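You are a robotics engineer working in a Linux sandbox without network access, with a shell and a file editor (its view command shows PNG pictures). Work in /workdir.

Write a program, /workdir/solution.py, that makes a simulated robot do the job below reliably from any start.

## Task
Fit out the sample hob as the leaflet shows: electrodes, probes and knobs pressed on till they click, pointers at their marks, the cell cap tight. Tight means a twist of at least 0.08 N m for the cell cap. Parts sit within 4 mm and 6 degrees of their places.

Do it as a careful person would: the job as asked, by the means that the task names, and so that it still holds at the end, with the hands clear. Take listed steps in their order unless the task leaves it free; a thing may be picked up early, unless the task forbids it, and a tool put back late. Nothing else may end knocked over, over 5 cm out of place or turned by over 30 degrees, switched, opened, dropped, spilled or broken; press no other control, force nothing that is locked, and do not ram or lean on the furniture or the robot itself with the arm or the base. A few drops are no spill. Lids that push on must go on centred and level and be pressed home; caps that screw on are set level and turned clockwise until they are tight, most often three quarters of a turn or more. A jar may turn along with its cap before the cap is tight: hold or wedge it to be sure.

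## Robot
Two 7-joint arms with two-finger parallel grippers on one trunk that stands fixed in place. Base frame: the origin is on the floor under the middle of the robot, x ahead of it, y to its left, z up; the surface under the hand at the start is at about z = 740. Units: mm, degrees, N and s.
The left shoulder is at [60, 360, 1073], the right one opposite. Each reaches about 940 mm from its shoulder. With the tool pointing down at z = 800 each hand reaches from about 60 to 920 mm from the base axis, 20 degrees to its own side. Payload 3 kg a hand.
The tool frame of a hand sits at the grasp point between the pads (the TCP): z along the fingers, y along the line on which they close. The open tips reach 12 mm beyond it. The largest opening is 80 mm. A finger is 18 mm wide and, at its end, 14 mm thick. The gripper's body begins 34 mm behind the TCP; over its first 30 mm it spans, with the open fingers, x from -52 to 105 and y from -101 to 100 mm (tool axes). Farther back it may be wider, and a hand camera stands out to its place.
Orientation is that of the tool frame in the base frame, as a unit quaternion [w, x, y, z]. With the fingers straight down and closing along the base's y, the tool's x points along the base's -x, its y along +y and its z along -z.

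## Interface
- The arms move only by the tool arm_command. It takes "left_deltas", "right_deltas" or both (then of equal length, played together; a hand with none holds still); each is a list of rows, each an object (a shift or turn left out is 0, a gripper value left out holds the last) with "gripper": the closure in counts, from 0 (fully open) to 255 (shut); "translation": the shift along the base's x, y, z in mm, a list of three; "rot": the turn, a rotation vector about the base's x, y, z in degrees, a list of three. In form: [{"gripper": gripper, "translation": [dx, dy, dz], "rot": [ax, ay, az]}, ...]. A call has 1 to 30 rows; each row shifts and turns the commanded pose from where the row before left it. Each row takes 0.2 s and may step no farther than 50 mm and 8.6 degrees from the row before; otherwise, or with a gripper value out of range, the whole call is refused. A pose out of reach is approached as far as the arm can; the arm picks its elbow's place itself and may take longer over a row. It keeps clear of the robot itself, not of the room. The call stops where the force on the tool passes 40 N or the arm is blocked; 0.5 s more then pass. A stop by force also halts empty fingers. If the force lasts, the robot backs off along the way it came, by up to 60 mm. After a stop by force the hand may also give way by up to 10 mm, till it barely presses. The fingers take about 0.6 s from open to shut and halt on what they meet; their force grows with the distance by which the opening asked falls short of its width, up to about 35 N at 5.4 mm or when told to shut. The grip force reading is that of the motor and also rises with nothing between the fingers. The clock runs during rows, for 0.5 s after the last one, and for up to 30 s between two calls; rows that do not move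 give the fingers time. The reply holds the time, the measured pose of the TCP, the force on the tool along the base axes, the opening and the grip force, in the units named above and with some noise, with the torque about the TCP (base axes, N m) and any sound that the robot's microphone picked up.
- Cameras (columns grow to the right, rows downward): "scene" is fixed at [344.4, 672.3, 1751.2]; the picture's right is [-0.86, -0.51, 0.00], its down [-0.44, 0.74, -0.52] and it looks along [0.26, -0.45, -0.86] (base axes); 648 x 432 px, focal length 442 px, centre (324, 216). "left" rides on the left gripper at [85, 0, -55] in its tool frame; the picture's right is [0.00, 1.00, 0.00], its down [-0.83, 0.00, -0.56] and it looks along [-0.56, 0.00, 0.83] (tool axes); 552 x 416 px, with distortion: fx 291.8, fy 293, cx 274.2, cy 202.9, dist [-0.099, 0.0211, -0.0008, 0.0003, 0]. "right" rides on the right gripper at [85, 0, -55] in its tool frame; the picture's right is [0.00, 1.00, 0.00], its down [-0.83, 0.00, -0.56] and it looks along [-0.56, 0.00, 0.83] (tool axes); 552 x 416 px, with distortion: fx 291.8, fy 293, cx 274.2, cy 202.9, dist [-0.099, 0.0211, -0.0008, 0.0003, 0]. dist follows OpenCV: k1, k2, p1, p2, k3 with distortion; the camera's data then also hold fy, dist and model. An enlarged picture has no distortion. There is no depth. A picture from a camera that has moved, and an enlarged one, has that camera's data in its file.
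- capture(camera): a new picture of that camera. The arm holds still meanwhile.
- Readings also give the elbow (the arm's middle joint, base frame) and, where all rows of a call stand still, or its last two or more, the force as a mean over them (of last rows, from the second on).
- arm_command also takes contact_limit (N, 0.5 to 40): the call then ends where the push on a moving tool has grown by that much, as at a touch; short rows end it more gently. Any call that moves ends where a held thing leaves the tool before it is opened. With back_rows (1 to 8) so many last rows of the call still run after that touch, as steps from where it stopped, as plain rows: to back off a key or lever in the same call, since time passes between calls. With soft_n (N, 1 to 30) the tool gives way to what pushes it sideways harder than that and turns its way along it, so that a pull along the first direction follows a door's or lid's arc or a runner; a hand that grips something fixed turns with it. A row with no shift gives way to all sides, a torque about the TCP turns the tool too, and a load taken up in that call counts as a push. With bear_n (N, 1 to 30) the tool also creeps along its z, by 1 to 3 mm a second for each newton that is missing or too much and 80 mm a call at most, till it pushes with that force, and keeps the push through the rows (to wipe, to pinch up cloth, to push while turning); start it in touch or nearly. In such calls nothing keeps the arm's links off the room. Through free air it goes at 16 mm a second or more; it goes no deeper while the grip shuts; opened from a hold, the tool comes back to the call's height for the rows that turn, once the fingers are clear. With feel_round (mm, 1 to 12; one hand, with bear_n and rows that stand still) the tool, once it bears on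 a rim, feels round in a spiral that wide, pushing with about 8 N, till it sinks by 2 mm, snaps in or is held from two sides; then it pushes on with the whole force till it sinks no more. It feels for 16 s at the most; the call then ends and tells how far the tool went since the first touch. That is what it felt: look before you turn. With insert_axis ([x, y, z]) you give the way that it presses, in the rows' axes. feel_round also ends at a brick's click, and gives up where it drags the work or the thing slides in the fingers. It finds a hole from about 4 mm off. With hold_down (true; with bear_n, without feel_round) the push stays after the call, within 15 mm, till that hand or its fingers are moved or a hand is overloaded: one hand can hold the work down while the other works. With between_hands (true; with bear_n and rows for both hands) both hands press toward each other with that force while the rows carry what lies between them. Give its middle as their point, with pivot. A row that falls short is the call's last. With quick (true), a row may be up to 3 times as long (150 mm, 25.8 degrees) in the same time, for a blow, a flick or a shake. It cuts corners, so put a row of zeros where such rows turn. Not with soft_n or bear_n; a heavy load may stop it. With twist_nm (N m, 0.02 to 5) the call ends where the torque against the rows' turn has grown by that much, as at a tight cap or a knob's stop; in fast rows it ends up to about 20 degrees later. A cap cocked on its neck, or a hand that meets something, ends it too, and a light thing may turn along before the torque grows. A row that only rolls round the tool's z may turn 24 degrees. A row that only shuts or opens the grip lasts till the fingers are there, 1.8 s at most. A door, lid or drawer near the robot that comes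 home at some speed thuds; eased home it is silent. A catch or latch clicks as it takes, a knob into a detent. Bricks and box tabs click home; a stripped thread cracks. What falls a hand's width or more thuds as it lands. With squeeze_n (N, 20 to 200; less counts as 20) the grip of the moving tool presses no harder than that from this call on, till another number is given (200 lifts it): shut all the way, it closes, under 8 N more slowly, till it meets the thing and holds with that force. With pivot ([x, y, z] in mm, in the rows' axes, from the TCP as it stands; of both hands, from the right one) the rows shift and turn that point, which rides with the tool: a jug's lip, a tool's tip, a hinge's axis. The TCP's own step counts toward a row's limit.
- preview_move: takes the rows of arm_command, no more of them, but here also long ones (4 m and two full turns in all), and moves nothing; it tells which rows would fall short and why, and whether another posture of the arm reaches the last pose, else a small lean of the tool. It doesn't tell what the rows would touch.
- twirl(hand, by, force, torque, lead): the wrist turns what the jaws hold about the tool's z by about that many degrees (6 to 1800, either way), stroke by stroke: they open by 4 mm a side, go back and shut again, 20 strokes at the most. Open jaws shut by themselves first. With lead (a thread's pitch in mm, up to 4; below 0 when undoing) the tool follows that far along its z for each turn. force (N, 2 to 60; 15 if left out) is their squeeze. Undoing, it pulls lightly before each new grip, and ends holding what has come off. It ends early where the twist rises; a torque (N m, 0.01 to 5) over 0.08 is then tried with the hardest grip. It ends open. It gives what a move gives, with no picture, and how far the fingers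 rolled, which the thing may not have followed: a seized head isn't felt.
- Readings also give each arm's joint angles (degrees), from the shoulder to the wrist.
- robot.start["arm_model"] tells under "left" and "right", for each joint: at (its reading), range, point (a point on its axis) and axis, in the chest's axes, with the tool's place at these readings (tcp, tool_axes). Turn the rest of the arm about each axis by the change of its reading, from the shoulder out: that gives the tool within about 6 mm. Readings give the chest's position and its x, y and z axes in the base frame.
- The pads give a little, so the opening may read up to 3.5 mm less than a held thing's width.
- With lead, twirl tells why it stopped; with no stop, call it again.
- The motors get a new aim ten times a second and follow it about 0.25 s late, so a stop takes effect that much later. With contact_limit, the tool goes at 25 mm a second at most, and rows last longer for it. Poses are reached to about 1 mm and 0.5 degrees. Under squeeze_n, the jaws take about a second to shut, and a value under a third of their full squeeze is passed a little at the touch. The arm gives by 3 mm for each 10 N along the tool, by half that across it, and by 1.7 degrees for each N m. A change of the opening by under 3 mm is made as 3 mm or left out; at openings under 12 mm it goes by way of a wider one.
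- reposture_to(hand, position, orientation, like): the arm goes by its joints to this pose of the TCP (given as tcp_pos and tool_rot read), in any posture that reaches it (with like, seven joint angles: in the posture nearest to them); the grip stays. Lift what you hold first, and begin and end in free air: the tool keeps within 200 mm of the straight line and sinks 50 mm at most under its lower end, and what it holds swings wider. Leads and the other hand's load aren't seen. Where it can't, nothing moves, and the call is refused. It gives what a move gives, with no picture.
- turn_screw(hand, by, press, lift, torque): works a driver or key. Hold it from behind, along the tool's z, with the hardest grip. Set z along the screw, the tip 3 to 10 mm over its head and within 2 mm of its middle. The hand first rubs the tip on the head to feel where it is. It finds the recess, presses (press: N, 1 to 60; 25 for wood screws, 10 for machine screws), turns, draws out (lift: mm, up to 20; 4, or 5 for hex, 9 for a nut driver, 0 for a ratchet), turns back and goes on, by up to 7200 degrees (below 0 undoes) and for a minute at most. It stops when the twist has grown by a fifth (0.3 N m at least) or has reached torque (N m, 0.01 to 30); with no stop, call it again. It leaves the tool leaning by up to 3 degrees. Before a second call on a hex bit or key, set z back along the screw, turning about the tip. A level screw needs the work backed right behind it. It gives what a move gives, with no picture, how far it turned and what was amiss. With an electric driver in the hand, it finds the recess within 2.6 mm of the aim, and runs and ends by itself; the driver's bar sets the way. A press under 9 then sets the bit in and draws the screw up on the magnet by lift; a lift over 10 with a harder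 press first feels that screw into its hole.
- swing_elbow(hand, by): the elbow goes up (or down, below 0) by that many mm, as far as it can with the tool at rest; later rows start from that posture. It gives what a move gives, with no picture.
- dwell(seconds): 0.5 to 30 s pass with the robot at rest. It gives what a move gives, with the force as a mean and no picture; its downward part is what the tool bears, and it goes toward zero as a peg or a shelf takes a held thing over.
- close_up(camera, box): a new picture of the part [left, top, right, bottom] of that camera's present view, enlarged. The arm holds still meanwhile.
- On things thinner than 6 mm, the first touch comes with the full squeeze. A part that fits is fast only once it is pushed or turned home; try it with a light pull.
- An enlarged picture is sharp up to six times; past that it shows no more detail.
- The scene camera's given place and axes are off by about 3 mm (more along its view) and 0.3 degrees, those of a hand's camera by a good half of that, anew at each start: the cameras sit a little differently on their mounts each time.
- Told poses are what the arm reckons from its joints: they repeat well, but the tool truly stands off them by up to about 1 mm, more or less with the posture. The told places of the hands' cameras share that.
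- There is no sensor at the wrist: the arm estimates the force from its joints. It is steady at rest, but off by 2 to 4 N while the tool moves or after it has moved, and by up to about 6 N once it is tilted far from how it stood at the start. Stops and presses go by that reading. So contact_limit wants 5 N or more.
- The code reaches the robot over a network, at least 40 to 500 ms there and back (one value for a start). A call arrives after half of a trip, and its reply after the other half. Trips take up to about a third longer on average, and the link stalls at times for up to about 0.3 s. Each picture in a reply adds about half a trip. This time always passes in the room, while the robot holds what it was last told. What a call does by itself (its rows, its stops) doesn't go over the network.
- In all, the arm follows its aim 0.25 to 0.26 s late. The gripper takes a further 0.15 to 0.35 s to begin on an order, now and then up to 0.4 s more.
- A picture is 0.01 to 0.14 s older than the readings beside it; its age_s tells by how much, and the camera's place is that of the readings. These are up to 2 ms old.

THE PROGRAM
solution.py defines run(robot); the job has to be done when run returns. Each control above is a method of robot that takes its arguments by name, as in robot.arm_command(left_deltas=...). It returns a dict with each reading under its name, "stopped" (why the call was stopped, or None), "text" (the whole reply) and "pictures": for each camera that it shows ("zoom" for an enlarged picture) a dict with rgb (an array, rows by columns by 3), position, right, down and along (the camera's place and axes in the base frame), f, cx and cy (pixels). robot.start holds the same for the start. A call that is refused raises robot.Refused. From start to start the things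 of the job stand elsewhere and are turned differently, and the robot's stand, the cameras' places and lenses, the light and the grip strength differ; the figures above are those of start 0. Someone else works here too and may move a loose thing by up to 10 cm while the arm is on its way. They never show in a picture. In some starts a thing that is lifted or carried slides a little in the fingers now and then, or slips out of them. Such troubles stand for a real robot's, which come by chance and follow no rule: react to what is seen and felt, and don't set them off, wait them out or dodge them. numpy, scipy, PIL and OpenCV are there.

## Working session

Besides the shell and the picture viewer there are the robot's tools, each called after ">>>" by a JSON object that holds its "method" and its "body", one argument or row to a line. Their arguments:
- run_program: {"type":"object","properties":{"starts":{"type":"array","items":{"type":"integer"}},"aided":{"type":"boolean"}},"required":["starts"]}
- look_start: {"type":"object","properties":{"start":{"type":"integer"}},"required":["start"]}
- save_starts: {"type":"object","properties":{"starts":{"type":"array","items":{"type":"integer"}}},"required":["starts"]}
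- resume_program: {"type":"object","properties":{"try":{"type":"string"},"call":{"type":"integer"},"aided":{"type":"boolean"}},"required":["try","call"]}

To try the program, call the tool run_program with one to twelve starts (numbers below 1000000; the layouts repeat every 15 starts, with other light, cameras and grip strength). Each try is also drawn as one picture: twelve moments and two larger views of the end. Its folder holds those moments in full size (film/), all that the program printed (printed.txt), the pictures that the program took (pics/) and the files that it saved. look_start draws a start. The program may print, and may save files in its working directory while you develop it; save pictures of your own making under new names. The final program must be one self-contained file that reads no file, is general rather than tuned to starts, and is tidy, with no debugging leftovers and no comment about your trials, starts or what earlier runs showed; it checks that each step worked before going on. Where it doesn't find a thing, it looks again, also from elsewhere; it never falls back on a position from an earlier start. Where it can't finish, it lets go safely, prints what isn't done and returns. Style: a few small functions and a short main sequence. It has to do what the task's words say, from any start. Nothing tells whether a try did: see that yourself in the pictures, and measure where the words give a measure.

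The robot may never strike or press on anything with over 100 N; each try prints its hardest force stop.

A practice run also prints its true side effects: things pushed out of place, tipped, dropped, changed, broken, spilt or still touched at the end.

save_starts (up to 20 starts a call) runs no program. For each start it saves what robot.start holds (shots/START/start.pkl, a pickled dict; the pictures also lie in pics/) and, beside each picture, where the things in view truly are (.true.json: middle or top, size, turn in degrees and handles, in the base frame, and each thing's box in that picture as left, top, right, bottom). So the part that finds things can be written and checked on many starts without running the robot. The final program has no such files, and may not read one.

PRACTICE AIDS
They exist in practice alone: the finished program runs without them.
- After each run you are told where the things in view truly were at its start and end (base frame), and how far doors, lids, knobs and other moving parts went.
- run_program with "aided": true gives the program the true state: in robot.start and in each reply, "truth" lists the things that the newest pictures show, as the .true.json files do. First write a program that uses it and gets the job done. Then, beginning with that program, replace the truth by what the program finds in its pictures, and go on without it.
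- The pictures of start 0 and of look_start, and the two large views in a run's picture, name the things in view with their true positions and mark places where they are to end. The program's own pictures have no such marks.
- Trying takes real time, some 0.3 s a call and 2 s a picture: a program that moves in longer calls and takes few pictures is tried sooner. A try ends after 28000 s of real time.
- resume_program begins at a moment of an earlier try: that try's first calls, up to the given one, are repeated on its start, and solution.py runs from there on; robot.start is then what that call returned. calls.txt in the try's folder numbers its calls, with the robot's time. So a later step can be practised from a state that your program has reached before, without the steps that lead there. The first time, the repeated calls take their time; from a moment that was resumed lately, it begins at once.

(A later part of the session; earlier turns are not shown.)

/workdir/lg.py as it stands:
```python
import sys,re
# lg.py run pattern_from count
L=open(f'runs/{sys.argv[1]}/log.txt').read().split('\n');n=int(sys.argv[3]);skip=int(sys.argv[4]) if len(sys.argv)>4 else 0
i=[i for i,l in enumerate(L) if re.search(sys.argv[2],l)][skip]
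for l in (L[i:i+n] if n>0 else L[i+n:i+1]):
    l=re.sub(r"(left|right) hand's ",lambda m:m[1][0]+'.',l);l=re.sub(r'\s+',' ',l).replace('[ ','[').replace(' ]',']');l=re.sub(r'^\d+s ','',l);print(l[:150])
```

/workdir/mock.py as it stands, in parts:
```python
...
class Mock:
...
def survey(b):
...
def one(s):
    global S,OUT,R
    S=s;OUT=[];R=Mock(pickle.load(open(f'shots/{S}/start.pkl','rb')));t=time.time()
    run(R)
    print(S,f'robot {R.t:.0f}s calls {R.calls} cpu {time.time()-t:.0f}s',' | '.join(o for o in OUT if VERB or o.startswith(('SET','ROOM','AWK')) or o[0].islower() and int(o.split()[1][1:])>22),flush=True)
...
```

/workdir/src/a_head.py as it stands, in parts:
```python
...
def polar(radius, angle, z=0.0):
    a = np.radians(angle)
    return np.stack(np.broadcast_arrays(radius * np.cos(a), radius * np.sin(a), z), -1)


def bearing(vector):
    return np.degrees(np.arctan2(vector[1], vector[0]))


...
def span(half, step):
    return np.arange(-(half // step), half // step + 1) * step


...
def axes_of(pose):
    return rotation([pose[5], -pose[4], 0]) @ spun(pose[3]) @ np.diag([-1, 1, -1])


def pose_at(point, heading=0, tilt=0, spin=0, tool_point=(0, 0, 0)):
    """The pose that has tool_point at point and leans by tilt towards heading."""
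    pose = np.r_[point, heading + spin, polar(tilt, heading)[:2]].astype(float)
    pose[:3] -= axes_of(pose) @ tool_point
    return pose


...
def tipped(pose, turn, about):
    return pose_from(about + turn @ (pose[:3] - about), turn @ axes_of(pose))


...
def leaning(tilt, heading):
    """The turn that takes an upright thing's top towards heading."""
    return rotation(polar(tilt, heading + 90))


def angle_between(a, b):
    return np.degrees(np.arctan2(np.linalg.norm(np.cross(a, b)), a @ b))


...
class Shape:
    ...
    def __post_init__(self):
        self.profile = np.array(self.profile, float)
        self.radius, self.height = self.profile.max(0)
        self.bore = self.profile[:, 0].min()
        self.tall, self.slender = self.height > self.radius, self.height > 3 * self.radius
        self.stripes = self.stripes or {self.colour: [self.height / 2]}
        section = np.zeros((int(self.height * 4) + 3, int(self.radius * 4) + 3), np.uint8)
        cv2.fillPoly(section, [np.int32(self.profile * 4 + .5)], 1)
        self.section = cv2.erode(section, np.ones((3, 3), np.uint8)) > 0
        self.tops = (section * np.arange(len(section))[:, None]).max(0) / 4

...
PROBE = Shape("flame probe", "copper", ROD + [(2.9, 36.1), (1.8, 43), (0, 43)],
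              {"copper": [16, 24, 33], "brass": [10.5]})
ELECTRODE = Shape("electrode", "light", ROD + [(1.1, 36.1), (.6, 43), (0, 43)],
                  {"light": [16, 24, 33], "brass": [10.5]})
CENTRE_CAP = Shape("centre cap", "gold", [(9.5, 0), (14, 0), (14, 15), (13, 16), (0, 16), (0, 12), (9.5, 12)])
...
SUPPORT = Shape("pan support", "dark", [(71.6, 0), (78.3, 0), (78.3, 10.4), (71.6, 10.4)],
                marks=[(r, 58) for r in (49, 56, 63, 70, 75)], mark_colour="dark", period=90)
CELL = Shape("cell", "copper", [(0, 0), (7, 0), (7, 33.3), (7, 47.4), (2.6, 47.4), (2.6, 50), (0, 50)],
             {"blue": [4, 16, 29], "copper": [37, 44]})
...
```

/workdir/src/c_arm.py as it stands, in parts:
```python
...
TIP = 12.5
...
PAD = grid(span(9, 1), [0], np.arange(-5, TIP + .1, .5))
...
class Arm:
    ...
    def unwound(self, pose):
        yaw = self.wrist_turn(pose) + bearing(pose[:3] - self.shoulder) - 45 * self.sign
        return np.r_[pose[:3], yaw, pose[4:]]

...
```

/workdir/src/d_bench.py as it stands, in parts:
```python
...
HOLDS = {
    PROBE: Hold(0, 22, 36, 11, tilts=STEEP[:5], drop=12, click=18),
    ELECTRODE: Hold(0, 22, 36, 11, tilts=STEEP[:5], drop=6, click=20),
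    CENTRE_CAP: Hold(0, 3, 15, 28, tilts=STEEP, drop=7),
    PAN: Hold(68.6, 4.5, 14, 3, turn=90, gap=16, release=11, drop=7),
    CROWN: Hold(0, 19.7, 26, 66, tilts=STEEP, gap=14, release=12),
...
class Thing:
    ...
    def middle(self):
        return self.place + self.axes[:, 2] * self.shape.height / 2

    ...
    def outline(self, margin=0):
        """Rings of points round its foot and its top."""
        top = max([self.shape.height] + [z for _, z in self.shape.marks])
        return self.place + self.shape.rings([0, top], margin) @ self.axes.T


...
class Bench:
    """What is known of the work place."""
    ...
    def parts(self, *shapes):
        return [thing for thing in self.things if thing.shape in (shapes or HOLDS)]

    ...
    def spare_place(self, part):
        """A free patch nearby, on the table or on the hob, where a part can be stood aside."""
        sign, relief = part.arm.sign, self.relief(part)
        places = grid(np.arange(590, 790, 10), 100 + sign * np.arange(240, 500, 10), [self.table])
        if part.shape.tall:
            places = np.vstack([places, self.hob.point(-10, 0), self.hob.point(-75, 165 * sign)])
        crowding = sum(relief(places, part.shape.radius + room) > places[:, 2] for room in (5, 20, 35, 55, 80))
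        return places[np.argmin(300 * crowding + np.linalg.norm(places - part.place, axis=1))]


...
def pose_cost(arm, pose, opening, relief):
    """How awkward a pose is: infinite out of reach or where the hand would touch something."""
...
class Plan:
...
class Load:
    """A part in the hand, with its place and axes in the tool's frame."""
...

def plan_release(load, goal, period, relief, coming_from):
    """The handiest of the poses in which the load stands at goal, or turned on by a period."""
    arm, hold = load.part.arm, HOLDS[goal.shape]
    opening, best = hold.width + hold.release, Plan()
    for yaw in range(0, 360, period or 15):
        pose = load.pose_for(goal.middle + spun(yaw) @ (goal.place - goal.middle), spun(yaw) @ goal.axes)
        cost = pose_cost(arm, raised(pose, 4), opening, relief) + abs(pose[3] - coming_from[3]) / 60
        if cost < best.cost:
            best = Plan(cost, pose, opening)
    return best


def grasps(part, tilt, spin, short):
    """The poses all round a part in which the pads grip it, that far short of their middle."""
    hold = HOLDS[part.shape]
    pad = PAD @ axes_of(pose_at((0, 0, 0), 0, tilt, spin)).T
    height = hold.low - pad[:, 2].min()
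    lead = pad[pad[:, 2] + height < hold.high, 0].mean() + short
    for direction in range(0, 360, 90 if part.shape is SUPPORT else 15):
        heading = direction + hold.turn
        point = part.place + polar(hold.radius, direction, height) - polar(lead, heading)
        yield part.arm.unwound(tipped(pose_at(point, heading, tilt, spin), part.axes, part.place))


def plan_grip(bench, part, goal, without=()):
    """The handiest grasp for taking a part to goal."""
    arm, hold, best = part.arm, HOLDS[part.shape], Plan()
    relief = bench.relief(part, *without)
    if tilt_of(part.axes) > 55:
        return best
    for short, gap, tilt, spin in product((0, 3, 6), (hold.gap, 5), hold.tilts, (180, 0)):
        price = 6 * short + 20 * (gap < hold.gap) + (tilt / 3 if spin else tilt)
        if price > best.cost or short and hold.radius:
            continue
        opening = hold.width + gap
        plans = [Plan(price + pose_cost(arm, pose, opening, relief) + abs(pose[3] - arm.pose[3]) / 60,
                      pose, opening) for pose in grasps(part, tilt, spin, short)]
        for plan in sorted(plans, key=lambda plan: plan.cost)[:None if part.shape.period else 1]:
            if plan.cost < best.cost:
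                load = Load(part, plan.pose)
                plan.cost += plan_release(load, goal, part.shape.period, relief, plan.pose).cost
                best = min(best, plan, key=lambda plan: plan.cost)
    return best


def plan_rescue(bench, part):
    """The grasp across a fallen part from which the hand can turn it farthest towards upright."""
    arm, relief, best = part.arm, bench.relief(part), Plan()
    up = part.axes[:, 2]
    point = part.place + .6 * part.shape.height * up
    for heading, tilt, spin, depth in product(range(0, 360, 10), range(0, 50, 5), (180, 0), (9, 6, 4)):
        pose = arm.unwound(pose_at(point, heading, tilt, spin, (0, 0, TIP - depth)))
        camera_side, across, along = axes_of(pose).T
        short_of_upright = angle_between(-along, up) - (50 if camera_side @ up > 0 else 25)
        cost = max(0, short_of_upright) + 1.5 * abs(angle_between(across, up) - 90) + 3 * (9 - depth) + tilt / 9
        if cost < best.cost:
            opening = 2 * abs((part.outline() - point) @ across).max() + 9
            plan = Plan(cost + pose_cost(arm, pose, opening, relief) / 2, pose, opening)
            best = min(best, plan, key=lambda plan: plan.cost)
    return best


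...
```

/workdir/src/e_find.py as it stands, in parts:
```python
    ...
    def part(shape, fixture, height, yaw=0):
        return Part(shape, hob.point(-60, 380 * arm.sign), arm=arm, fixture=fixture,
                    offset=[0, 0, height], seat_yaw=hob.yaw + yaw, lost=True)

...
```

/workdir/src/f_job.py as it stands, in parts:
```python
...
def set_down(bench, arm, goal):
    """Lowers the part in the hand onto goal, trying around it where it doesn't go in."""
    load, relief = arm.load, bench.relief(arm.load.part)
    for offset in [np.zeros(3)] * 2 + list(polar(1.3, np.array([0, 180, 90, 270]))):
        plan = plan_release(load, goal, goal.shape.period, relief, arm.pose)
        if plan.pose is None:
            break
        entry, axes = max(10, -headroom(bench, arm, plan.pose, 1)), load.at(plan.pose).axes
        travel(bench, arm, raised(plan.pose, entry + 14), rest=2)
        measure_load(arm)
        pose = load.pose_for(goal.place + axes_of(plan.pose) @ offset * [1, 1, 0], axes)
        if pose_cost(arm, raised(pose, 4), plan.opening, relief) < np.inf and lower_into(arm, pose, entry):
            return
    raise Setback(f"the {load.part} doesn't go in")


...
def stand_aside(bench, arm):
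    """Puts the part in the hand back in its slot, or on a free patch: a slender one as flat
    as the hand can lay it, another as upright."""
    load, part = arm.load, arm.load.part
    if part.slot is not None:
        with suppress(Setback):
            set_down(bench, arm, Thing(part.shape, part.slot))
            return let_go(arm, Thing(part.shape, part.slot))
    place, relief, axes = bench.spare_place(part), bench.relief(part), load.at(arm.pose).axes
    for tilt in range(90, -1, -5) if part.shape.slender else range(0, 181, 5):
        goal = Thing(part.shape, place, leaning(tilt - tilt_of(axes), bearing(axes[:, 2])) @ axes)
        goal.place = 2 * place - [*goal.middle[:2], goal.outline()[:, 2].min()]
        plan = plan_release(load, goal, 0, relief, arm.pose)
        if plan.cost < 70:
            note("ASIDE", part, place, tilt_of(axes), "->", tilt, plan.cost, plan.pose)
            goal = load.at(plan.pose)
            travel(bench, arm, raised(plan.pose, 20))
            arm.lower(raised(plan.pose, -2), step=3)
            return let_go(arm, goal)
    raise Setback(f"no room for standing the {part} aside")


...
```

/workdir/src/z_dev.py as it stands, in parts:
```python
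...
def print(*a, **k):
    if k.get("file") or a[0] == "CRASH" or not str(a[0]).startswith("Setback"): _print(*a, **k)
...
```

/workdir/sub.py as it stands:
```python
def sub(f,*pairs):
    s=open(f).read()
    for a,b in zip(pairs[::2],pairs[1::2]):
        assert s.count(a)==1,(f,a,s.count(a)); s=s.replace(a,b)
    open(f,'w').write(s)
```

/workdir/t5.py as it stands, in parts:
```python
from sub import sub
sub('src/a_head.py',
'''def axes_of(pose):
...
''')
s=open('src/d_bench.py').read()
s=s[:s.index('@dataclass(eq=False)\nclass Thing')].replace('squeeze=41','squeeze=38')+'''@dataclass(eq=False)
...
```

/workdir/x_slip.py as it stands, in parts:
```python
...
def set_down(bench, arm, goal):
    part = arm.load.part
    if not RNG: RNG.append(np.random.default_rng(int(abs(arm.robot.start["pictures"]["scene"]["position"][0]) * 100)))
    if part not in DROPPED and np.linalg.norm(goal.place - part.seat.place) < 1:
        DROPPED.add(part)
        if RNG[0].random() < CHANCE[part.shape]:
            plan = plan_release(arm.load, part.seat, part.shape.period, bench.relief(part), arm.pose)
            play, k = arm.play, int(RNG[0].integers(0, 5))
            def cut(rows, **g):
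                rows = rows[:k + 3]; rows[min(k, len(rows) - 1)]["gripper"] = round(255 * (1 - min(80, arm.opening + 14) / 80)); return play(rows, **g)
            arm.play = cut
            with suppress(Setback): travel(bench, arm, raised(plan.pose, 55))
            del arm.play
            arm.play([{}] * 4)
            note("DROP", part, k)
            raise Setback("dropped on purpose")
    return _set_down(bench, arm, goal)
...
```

```bash
cd /workdir && for s in 3 5; do echo == $s; python lg.py 025_start$s "DROP" 44 | grep -v "heard: thud"; done
```

```text
== 3
c80 p20 DROP l.electrode 4
c80 p20 SETBACK l.electrode dropped on purpose
c81 p20 FELL l.electrode [630.2 199.9 861.]
c90 p22 TRUTH [([628.0, 201.0, 746.0], 91)]
c90 p22 EXAM l.electrode [630.2 199.9 761.9] [609.2 194.5 747.1] 92.5 0.73
c90 p22 PLAN l.electrode [609.2 194.5 747.1] 98.51 [632.6 203.4 754.4 -180. 5. 0.] 37.02
c94 p22 ASIDE l.electrode [705.1 264.2 798.4] 92.74 -> 90 0.0 [707.6 264.2 811.3 -180.2 7.4 -0.1]
c102 p24 TRUTH [([705.0, 263.0, 803.0], 91)]
c102 p24 EXAM l.electrode [705.1 264.2 803.8] [685.2 263.7 803.6] 90.2 0.63
c102 p24 PLAN l.electrode [685.2 263.7 803.6] 51.75 [711.7 263.4 812. -180. -5. 0.] 20.5
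c106 p24 ASIDE l.electrode [705.1 264.2 798.4] 90.2 -> 90 0.0 [710.1 264.2 812.2 -180. -4.7 -0.2]
c114 p26 TRUTH [([703.0, 263.0, 803.0], 91)]
c114 p26 EXAM l.electrode [705.1 264.2 803.8] [682.9 263.9 805.] 90.78 0.67
c114 p26 PLAN l.electrode [682.9 263.9 805.] 46.89 [710.2 263.9 813. -180. -10. 0.] 19.9
c118 p26 ASIDE l.electrode [705.1 264.2 798.4] 90.77 -> 90 0.0 [710.3 264.2 811.5 -179.8 -9.3 0.2]
c126 p28 TRUTH [([705.0, 263.0, 803.0], 91)]
c126 p28 EXAM l.electrode [705.1 264.2 803.8] [684.3 263.8 804.3] 90.95 0.67
c126 p28 PLAN l.electrode [684.3 263.8 804.3] 51.56 [710.8 263.9 812.3 -180. -5. 0.] 19.93
c130 p28 ASIDE l.electrode [705.1 264.2 798.4] 90.95 -> 90 0.0 [710.6 264.2 811.3 -179.9 -4.1 0.1]
c138 p30 TRUTH [([704.0, 263.0, 804.0], 91)]
c138 p30 EXAM l.electrode [705.1 264.2 803.8] [684. 264.2 804.6] 91.42 0.57
c138 p30 PLAN l.electrode [684. 264.2 804.6] 52.66 [710.6 264. 812.5 -180. -5. 0.] 20.31
c142 p30 ASIDE l.electrode [705.1 264.2 798.4] 91.42 -> 90 0.0 [709.8 264.2 812.6 -180.3 -3.4 -0.1]
c146 p30 SETBACK l.electrode can't stand the l.electrode up
c156 p32 TRUTH [([704.0, 264.0, 803.0], 91)]
c156 p32 EXAM l.electrode [705.1 264.2 803.8] [683.5 265. 804.1] 90.4 0.63
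c156 p32 PLAN l.electrode [683.5 265. 804.1] 52.24 [710. 264.6 812.4 -180. -5. 0.] 20.67
c160 p32 ASIDE l.electrode [705.1 264.2 798.4] 90.39 -> 90 0.0 [710.7 264.2 812.7 -179.8 -4.3 0.1]
c168 p34 TRUTH [([704.0, 263.0, 803.0], 91)]
c168 p34 EXAM l.electrode [705.1 264.2 803.8] [683.9 264.6 804.3] 90.75 0.68
c168 p34 PLAN l.electrode [683.9 264.6 804.3] 51.55 [710.4 264.5 812.5 -180. -5. 0.] 20.05
c172 p34 ASIDE l.electrode [705.1 264.2 798.4] 90.75 -> 90 0.0 [710. 264.2 811.2 -179.9 -4.1 -0.]
c180 p36 TRUTH [([704.0, 264.0, 803.0], 91)]
c180 p36 EXAM l.electrode [705.1 264.2 803.8] [683.5 264.9 804.6] 90.66 0.65
c180 p36 PLAN l.electrode [683.5 264.9 804.6] 47.1 [710.7 264.8 812.7 -180. -10. 0.] 20.09
c184 p36 ASIDE l.electrode [705.1 264.2 798.4] 90.66 -> 90 0.0 [710.3 264.2 811.7 -179.8 -9.3 0.1]
c192 p38 TRUTH [([704.0, 264.0, 803.0], 91)]
c192 p38 EXAM l.electrode [705.1 264.2 803.8] [683.7 264.9 803.6] 90.87 0.67
c192 p38 PLAN l.electrode [683.7 264.9 803.6] 56.14 [709.5 264.8 811.7 -180. 0. 0.] 20.06
c196 p38 ASIDE l.electrode [705.1 264.2 798.4] 90.87 -> 90 0.0 [708.9 264.2 812. -180.1 0.8 0.1]
c204 p40 TRUTH [([705.0, 264.0, 803.0], 91)]
c204 p40 EXAM l.electrode [705.1 264.2 803.8] [684.6 264.7 804.2] 90.96 0.7
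c204 p40 PLAN l.electrode [684.6 264.7 804.2] 52.45 [711.2 264.4 812.2 -180. -5. 0.] 20.46
c208 p40 ASIDE l.electrode [705.1 264.2 798.4] 90.96 -> 90 0.0 [710. 264.2 812.3 -179.9 -3.7 -0.1]
== 5
c71 p17 DROP l.electrode 3
c71 p17 SETBACK l.electrode dropped on purpose
c72 p17 FELL l.electrode [709.4 209.9 861.6]
c81 p19 TRUTH [([682.0, 201.0, 804.0], 91)]
c81 p19 EXAM l.electrode [709.4 209.9 819.8] [675.6 203.4 832.4] 88.35 0.37
c87 p22 TRUTH [([682.0, 201.0, 804.0], 91)]
c87 p22 EXAM l.electrode [595. 32.9 745.7] [571.6 27. 755.9] 94.15 0.34
c91 p24 TRUTH [([682.0, 201.0, 804.0], 91)]
c91 p24 EXAM l.electrode [682. 200.9 803.7] [661.4 204.6 804.7] 90.81 0.73
c91 p24 PLAN l.electrode [661.4 204.6 804.7] 120.82 [687.6 201.9 812.8 -150. -4.3 -2.5] 48.73
c95 p24 ASIDE l.electrode [698. 266.6 798.3] 91.06 -> 90 0.0 [701.5 268.7 811.9 -150.1 -3.5 -2.1]
c103 p26 TRUTH [([696.0, 264.0, 803.0], 91)]
c103 p26 EXAM l.electrode [698. 266.6 803.7] [677.6 255.2 803.6] 91.36 0.73
c103 p26 PLAN l.electrode [677.6 255.2 803.6] 57.91 [700.1 267.7 811.5 -150. 0. 0.] 20.83
c107 p26 ASIDE l.electrode [698. 266.6 798.3] 91.36 -> 90 0.0 [701.8 268.8 811.7 -150. 1.2 0.7]
c115 p28 TRUTH [([697.0, 266.0, 803.0], 91)]
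c115 p28 EXAM l.electrode [698. 266.6 803.7] [678.3 257.3 804.3] 91.82 0.74
c115 p28 PLAN l.electrode [678.3 257.3 804.3] 53.8 [701.5 270.1 812. -150. -4.3 -2.5] 20.75
c119 p28 ASIDE l.electrode [698. 266.6 798.3] 91.82 -> 90 0.0 [702.7 269.3 812. -149.8 -2.8 -1.4]
c127 p30 TRUTH [([698.0, 266.0, 803.0], 91)]
c127 p30 EXAM l.electrode [698. 266.6 803.7] [679.2 256.9 803.8] 91.21 0.76
c127 p30 PLAN l.electrode [679.2 256.9 803.8] 57.14 [701.7 269.5 811.7 -150. 0. 0.] 20.45
c131 p30 ASIDE l.electrode [698. 266.6 798.3] 91.32 -> 90 0.0 [702. 268.9 811.5 -150.1 0.8 0.6]
c139 p32 TRUTH [([698.0, 266.0, 803.0], 91)]
c139 p32 EXAM l.electrode [698. 266.6 803.7] [679.1 256.4 804.1] 91.46 0.74
c139 p32 PLAN l.electrode [679.1 256.4 804.1] 53.25 [702.2 269.3 812. -150. -4.3 -2.5] 20.64
c143 p32 ASIDE l.electrode [698. 266.6 798.3] 91.57 -> 90 0.0 [702.6 269.3 812.3 -150. -2.9 -1.8]
c147 p32 SETBACK l.electrode can't stand the l.electrode up
c157 p34 TRUTH [([698.0, 265.0, 803.0], 91)]
c157 p34 EXAM l.electrode [698. 266.6 803.7] [679.6 256.2 804.2] 91.69 0.73
c157 p34 PLAN l.electrode [679.6 256.2 804.2] 53.69 [702.7 269.1 811.9 -150. -4.3 -2.5] 20.76
c161 p34 ASIDE l.electrode [698. 266.6 798.3] 91.81 -> 90 0.0 [702.7 269.3 813.1 -150.2 -3. -2.]
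c169 p36 TRUTH [([698.0, 266.0, 803.0], 91)]
c169 p36 EXAM l.electrode [698. 266.6 803.7] [678.9 257.2 804.4] 91.5 0.69
c169 p36 PLAN l.electrode [678.9 257.2 804.4] 54.24 [702.2 269.9 812.2 -150. -4.3 -2.5] 21.21
c173 p36 ASIDE l.electrode [698. 266.6 798.3] 91.5 -> 90 0.0 [702.7 269.3 811.6 -150. -3.3 -2.]
c181 p38 TRUTH [([695.0, 268.0, 803.0], 91)]
c181 p38 EXAM l.electrode [698. 266.6 803.7] [676.4 259.3 803.6] 91.18 0.74
c181 p38 PLAN l.electrode [676.4 259.3 803.6] 58.01 [699. 271.7 811.6 -150. 0. 0.] 20.99
c185 p38 ASIDE l.electrode [698. 266.6 798.3] 91.26 -> 90 0.0 [701.3 268.5 811.6 -150.2 0.7 0.6]
c193 p40 TRUTH [([698.0, 266.0, 803.0], 91)]
c193 p40 EXAM l.electrode [698. 266.6 803.7] [679.2 257.1 804.9] 91.52 0.74
c193 p40 PLAN l.electrode [679.2 257.1 804.9] 49.28 [703. 270.3 812.6 -150. -8.7 -5.] 20.88
c197 p40 ASIDE l.electrode [698. 266.6 798.3] 91.52 -> 90 0.0 [703.1 269.6 811.3 -149.8 -7.3 -4.4]
```

```bash
cd /workdir && ls runs | sed 's/_start.*//' | uniq -c | tr '\n' ' '; echo; for f in $(grep -l "left the tool" runs/0{0,1}*/log.txt runs/02[0-2]*/log.txt runs/024*/log.txt 2>/dev/null); do echo "== $f"; grep -B3 "left the tool" $f | grep "PLAN\|HELD\|left the tool" | cut -c1-130 | head -4; done
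```

```text
      1 002       1 003       1 004       1 005       1 006       1 007       1 008       1 009       4 010       4 011       3 013       3 014       1 015      12 016       4 017       2 018      12 019       1 020       1 021       1 022       4 023       4 024       6 025 
== runs/014_start3/log.txt
365s c231 p58 PLAN pan support (right hand) [ 845.8 -230.2  740. ] 43.35 0.03 0 0 0 223.35 224.92
373s c236 p58   ! stopped in row 10 (right hand): the held thing left the tool; the commanded pose is now the measured one
373s c236 p58 SETBACK pan support (right hand) stopped in row 10 (right hand): the held thing left the tool; the commanded pose is
== runs/016_start0/log.txt
493s c274 p74 PLAN pan support (right hand) [ 866.6 -226.6  740. ] -41.56 0.06 0 0 0 228.44 225.27
500s c278 p74   ! stopped in row 2 (right hand): the held thing left the tool; the commanded pose is now the measured one
500s c278 p74 SETBACK pan support (right hand) stopped in row 2 (right hand): the held thing left the tool; the commanded pose is 
645s c324 p86 PLAN knob seal (left hand) [577.1 565.6 740. ] 0 0.01 0 180 0 45 45.27
== runs/016_start13/log.txt
409s c256 p69 PLAN flame ring (right hand) [ 706.2 -382.1  740. ] 0 16.18 0 180 0 255 240.11
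416s c261 p69   ! stopped in row 1 (right hand): the held thing left the tool; the commanded pose is now the measured one
416s c261 p69 SETBACK flame ring (right hand) stopped in row 1 (right hand): the held thing left the tool; the commanded pose is n
645s c369 p97 PLAN knob seal (right hand) [ 562.  -405.1  740. ] 0 0.0 0 0 0 45 45.11
== runs/016_start2/log.txt
721s c362 p97 PLAN knob seal (right hand) [ 598.4 -372.   740. ] 0 0.01 0 180 0 225 225.28
731s c367 p97   ! stopped in row 15 (right hand): the held thing left the tool; the commanded pose is now the measured one
731s c367 p97 SETBACK knob seal (right hand) stopped in row 15 (right hand): the held thing left the tool; the commanded pose is n
== runs/019_start46/log.txt
351s c196 p50 PLAN left hand's crown [843.3 590.  740. ] 5.0 [ 842.4  589.8  774.1 -165.    14.5    3.9] 80
355s c200 p51 HELD left hand's crown [-0.  -0.3 -0.2] [-0.2  0.1 -0.1] 0.85 ray 1.12 open 64.7 32.7
359s c202 p51   ! stopped in row 5 (left hand): the held thing left the tool; the commanded pose is now the measured one
359s c202 p51 SETBACK left hand's crown stopped in row 5 (left hand): the held thing left the tool; the commanded pose is now the 
== runs/019_start50/log.txt
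377s c225 p57 PLAN left hand's flame ring [688.1 601.  740. ] 11.0 [ 668.3  635.2  757.8 -150.     0.     0. ] 23
381s c229 p58 HELD left hand's flame ring [-0.3 -0.6 -0. ] [ 0.1  0.1 -0. ] 0.88 ray 0.45 open 11.8 25.0
384s c231 p58   ! stopped in row 4 (left hand): the held thing left the tool; the commanded pose is now the measured one
384s c231 p58 SETBACK left hand's flame ring stopped in row 4 (left hand): the held thing left the tool; the commanded pose is now
== runs/019_start56/log.txt
320s c161 p39 PLAN right hand's centre cap [616.  -49.5 740.4] 14.67 [613.8 -48.9 758.8 165.1  33.8  -9. ] 40
325s c165 p40 HELD right hand's centre cap [0. 1. 0.] [-0.1 -0.1 -0.1] 0.8 ray 0.06 open 27.1 27.2
328s c167 p40   ! stopped in row 5 (right hand): the held thing left the tool; the commanded pose is now the measured one
328s c167 p40 SETBACK right hand's centre cap stopped in row 5 (right hand): the held thing left the tool; the commanded pose is n
```

```bash
cd /workdir && python - <<'E'
from sub import sub
sub('src/a_head.py','''        self.stripes = self.stripes or''','''        self.turns = range(0, 360, self.period or 15)
        self.stripes = self.stripes or''')
sub('src/d_bench.py','''def plan_release(load, goal, period, relief, coming_from):
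    """The handiest of the poses in which the load stands at goal, or turned on by a period."""''',
'''def plan_release(load, goal, turns, relief, coming_from):
    """The handiest of the poses in which the load stands at goal, turned by one of the turns."""''',
'''    for yaw in range(0, 360, period or 15):
        pose = load''','''    for yaw in turns:
        pose = load''',
'''def grasps(part, tilt, spin, short):
    """The poses all round a part in which the pads grip it, that far short of their middle."""
    hold = HOLDS[part.shape]
    pad = PAD @ axes_of(pose_at((0, 0, 0), 0, tilt, spin)).T
    height = hold.low - pad[:, 2].min()
    lead = pad[pad[:, 2] + height < hold.high, 0].mean() + short
    for direction in range(0, 360, 90 if part.shape is SUPPORT else 15):
        heading = direction + hold.turn
        point = part.place + polar(hold.radius, direction, height) - polar(lead, heading)
        yield part.arm.unwound(tipped(pose_at(point, heading, tilt, spin), part.axes, part.place))
''','''def pinch(point, heading, tilt, spin, height, short):
    """The pose in which the pads reach down to point, and so much of their height has its
    middle that far short of point."""
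    pad = PAD @ axes_of(pose_at((0, 0, 0), 0, tilt, spin)).T
    lowest = pad[:, 2].min()
    lead = pad[pad[:, 2] < lowest + height, 0].mean() + short
    return pose_at(point - polar(lead, heading, lowest), heading, tilt, spin)


def grasps(part, tilt, spin, short):
    """The poses all round a part in which the pads grip it."""
    hold = HOLDS[part.shape]
    for direction in range(0, 360, 90 if part.shape is SUPPORT else 15):
        point = part.place + polar(hold.radius, direction, hold.low)
        pose = pinch(point, direction + hold.turn, tilt, spin, hold.high - hold.low, short)
        yield part.arm.unwound(tipped(pose, part.axes, part.place))
''','plan_release(load, goal, part.shape.period, relief, plan.pose)','plan_release(load, goal, part.shape.turns, relief, plan.pose)',
'''    up = part.axes[:, 2]
    point = part.place + .6 * part.shape.height * up
    for heading, tilt, spin, depth in product(range(0, 360, 10), range(0, 50, 5), (180, 0), (9, 6, 4)):
        pose = arm.unwound(pose_at(point, heading, tilt, spin, (0, 0, TIP - depth)))
        camera_side, across, along = axes_of(pose).T
        short_of_upright = angle_between(-along, up) - (50 if camera_side @ up > 0 else 25)
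        cost = max(0, short_of_upright) + 1.5 * abs(angle_between(across, up) - 90) + 3 * (9 - depth) + tilt / 9
        if cost < best.cost:
            opening = 2 * abs((part.outline() - point) @ across).max() + 9
            plan = Plan(cost + pose_cost(arm, pose, opening, relief) / 2, pose, opening)
            best = min(best, plan, key=lambda plan: plan.cost)
    return best
''','''    up, outline = part.axes[:, 2], part.outline()
    point = part.place + .6 * part.shape.height * up
    depths = np.array([1, .6]) * min(part.shape.radius - 1.2, 9)
    for short, depth, tilt, spin, heading in product(
            (0, 5, -5), depths, range(45, -1, -5), (0, 180), range(0, 360, 10)):
        pose = arm.unwound(pinch(point - [0, 0, depth], heading, tilt, spin, 2 * depth, short))
        camera_side, across, along = axes_of(pose).T
        short_of_upright = angle_between(-along, up) - (45 if camera_side @ up > 0 else 25)
        cost = (max(0, short_of_upright) + 1.5 * abs(angle_between(across, up) - 90) +
                4 * abs(short) + 15 * (depth < depths[0]))
        if cost < best.cost:
            opening = 2 * abs((outline - point) @ across).max() + 9
            plan = Plan(cost + pose_cost(arm, pose, opening, relief) / 5, pose, opening)
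            best = min(best, plan, key=lambda plan: plan.cost)
    return best
''',
'''        """A free patch nearby, on the table or on the hob, where a part can be stood aside."""
        sign, relief = part.arm.sign, self.relief(part)
''','''        """A free patch nearby, on the table or on the hob, where a part can be stood aside.
        Slender parts go by the hob's front edge, where the hand has room to lean far over."""
        sign, relief = part.arm.sign, self.relief(part)
        if part.shape.slender:
            return self.hob.point(-98, 132 * sign)
''')
sub('src/f_job.py','plan_release(load, goal, goal.shape.period, relief, arm.pose)','plan_release(load, goal, goal.shape.turns, relief, arm.pose)',
'''    """Puts the part in the hand back in its slot, or on a free patch: a slender one as flat
    as the hand can lay it, another as upright."""''','''    """Puts the part in the hand back in its slot, or on a free patch: as upright as the hand
    can turn it, but a slender one flat and with its top towards the robot."""''',
'''    for tilt in range(90, -1, -5) if part.shape.slender else range(0, 181, 5):
''','''    tilts, turns = range(0, 181, 5), range(0, 360, 15)
    if part.shape.slender:
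        tilts, turns = range(90, -1, -5), 180 - bearing(axes[:, 2]) + span(10, 10)
    for tilt in tilts:
''','plan_release(load, goal, 0, relief, arm.pose)','plan_release(load, goal, turns, relief, arm.pose)')
sub('x_slip.py','part.shape.period','part.shape.turns')
E
cat > t17.py <<'E'
# offline: rescue planning for lying slender parts
exec(open('mock.py').read().split('def one(s)')[0])
def bench_for(s):
    global S,OUT,R
    S=s;OUT=[];R=Mock(pickle.load(open(f'shots/{S}/start.pkl','rb')));b=Bench([Arm(R,'left'),Arm(R,'right')]);survey(b);return b
def lay(part,mid,ang):
    part.axes=leaning(90,ang);part.place=np.array(mid,float)-part.axes[:,2]*part.shape.height/2
def trial(a):
    shape,side,x,y,z,ang=a
    b=bench_for(2);part=[p for p in b.parts({'E':ELECTRODE,'P':PROBE,'C':CELL}[shape]) if p.arm.side==side][0];arm=part.arm
    if shape=='C': b.things=[t for t in b.things if t.shape not in(PROBE,ELECTRODE,CENTRE_CAP)]
    lay(part,(x,y,z+part.shape.radius),ang);t=time.time();p=plan_rescue(b,part);o=f'{a} cost {p.cost:.0f} {p.pose} op {p.opening:.0f} {time.time()-t:.0f}s'
    if p.pose is not None:
        load=Load(part,p.pose);r=plan_release(load,Thing(part.shape,part.slot),part.shape.turns,b.relief(part),p.pose);o+=f' slot {r.cost:.0f} {r.pose}'
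    print(o,flush=True)
if __name__=='__main__':
    from multiprocessing import Pool
    L=[(s,'left',677,232,798,a) for s in 'EPC' for a in (170,180,190)]+[('E','right',677,-32,798,a) for a in (170,180,190)]
    L+=[('E','left',637.9,206.7,740,-50),('P','left',613.5,181,740,90),('E','left',644,181,740,90),('P','left',630,140,740,90),('P','left',628,140,740,30),('C','left',630,100,740,90),('C','left',642,100,740,90),('C','left',630,100,740,40),('P','left',560,140,740,90),('P','left',588,172,744,0)]
    with Pool(2) as p:p.map(trial,L,1)
E
./build.sh x_slip.py; python t17.py
```

```text
1505 solution.py
('E', 'left', 677, 232, 798, 170) cost 0 [670. 233. 814. -10.  44.  -8.] op 20 1s slot 2 [ 578.  191.  774. -160.   42.   15.]
('E', 'left', 677, 232, 798, 180) cost 0 [670. 232. 814.   0.  45.   0.] op 20 1s slot 3 [ 577.  192.  774. -165.   43.   12.]
('E', 'left', 677, 232, 798, 190) cost 0 [670. 231. 814.  10.  44.   8.] op 20 1s slot 3 [ 577.  193.  774. -170.   44.    8.]
('P', 'left', 677, 232, 798, 170) cost 0 [670. 233. 814. -10.  44.  -8.] op 20 1s slot 2 [ 578.  146.  774. -160.   42.   15.]
('P', 'left', 677, 232, 798, 180) cost 0 [670. 232. 814.   0.  45.   0.] op 20 1s slot 3 [ 577.  147.  774. -165.   43.   12.]
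('P', 'left', 677, 232, 798, 190) cost 1 [670. 231. 814.  10.  44.   8.] op 20 1s slot 3 [ 577.  148.  774. -170.   44.    8.]
('C', 'left', 677, 232, 798, 170) cost 0 [670. 233. 814. -10.  44.  -8.] op 23 1s slot 2 [ 580.   95.  776. -145.   37.   26.]
('C', 'left', 677, 232, 798, 180) cost 0 [670. 232. 814.  -0.  45.   0.] op 23 1s slot 2 [ 581.   93.  776. -135.   32.   32.]
('C', 'left', 677, 232, 798, 190) cost 0 [670. 231. 814.  10.  44.   8.] op 23 1s slot 2 [ 581.   94.  776. -140.   34.   29.]
('E', 'right', 677, -32, 798, 170) cost 0 [670. -31. 814. -10.  44.  -8.] op 20 1s slot 3 [577.   7. 774. 170.  44.  -8.]
('E', 'right', 677, -32, 798, 180) cost 0 [670. -32. 814.   0.  45.   0.] op 20 1s slot 3 [577.   8. 774. 165.  43. -12.]
('E', 'right', 677, -32, 798, 190) cost 0 [670. -33. 814.  10.  44.   8.] op 20 1s slot 2 [578.   9. 774. 160.  42. -15.]
('E', 'left', 637.9, 206.7, 740, -50) cost 155 [ 634.  203.  756. -180.   15.    0.] op 56 5s slot inf None
('P', 'left', 613.5, 181, 740, 90) cost 182 [ 612.  185.  757. -180.   35.    0.] op 61 5s slot inf None
('P', 'left', 630, 140, 740, 90) cost 182 [ 629.  144.  756. -180.   15.    0.] op 61 5s slot inf None
('E', 'left', 644, 181, 740, 90) cost inf None op 0 6s
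('P', 'left', 628, 140, 740, 30) cost 101 [ 631.  142.  755. -180.   10.    0.] op 44 3s slot inf None
('C', 'left', 630, 100, 740, 90) cost 181 [ 628.  105.  757. -180.   40.    0.] op 69 4s slot inf None
('C', 'left', 642, 100, 740, 90) cost 208 [ 635.  105.  757. -180.   30.    0.] op 69 5s slot inf None
('C', 'left', 630, 100, 740, 40) cost 119 [ 633.  103.  756. -180.   15.    0.] op 58 3s slot inf None
('P', 'left', 560, 140, 740, 90) cost 179 [560. 144. 758. -10.  20.  -3.] op 62 4s slot inf None
('P', 'left', 588, 172, 744, 0) cost inf None op 0 5s
```

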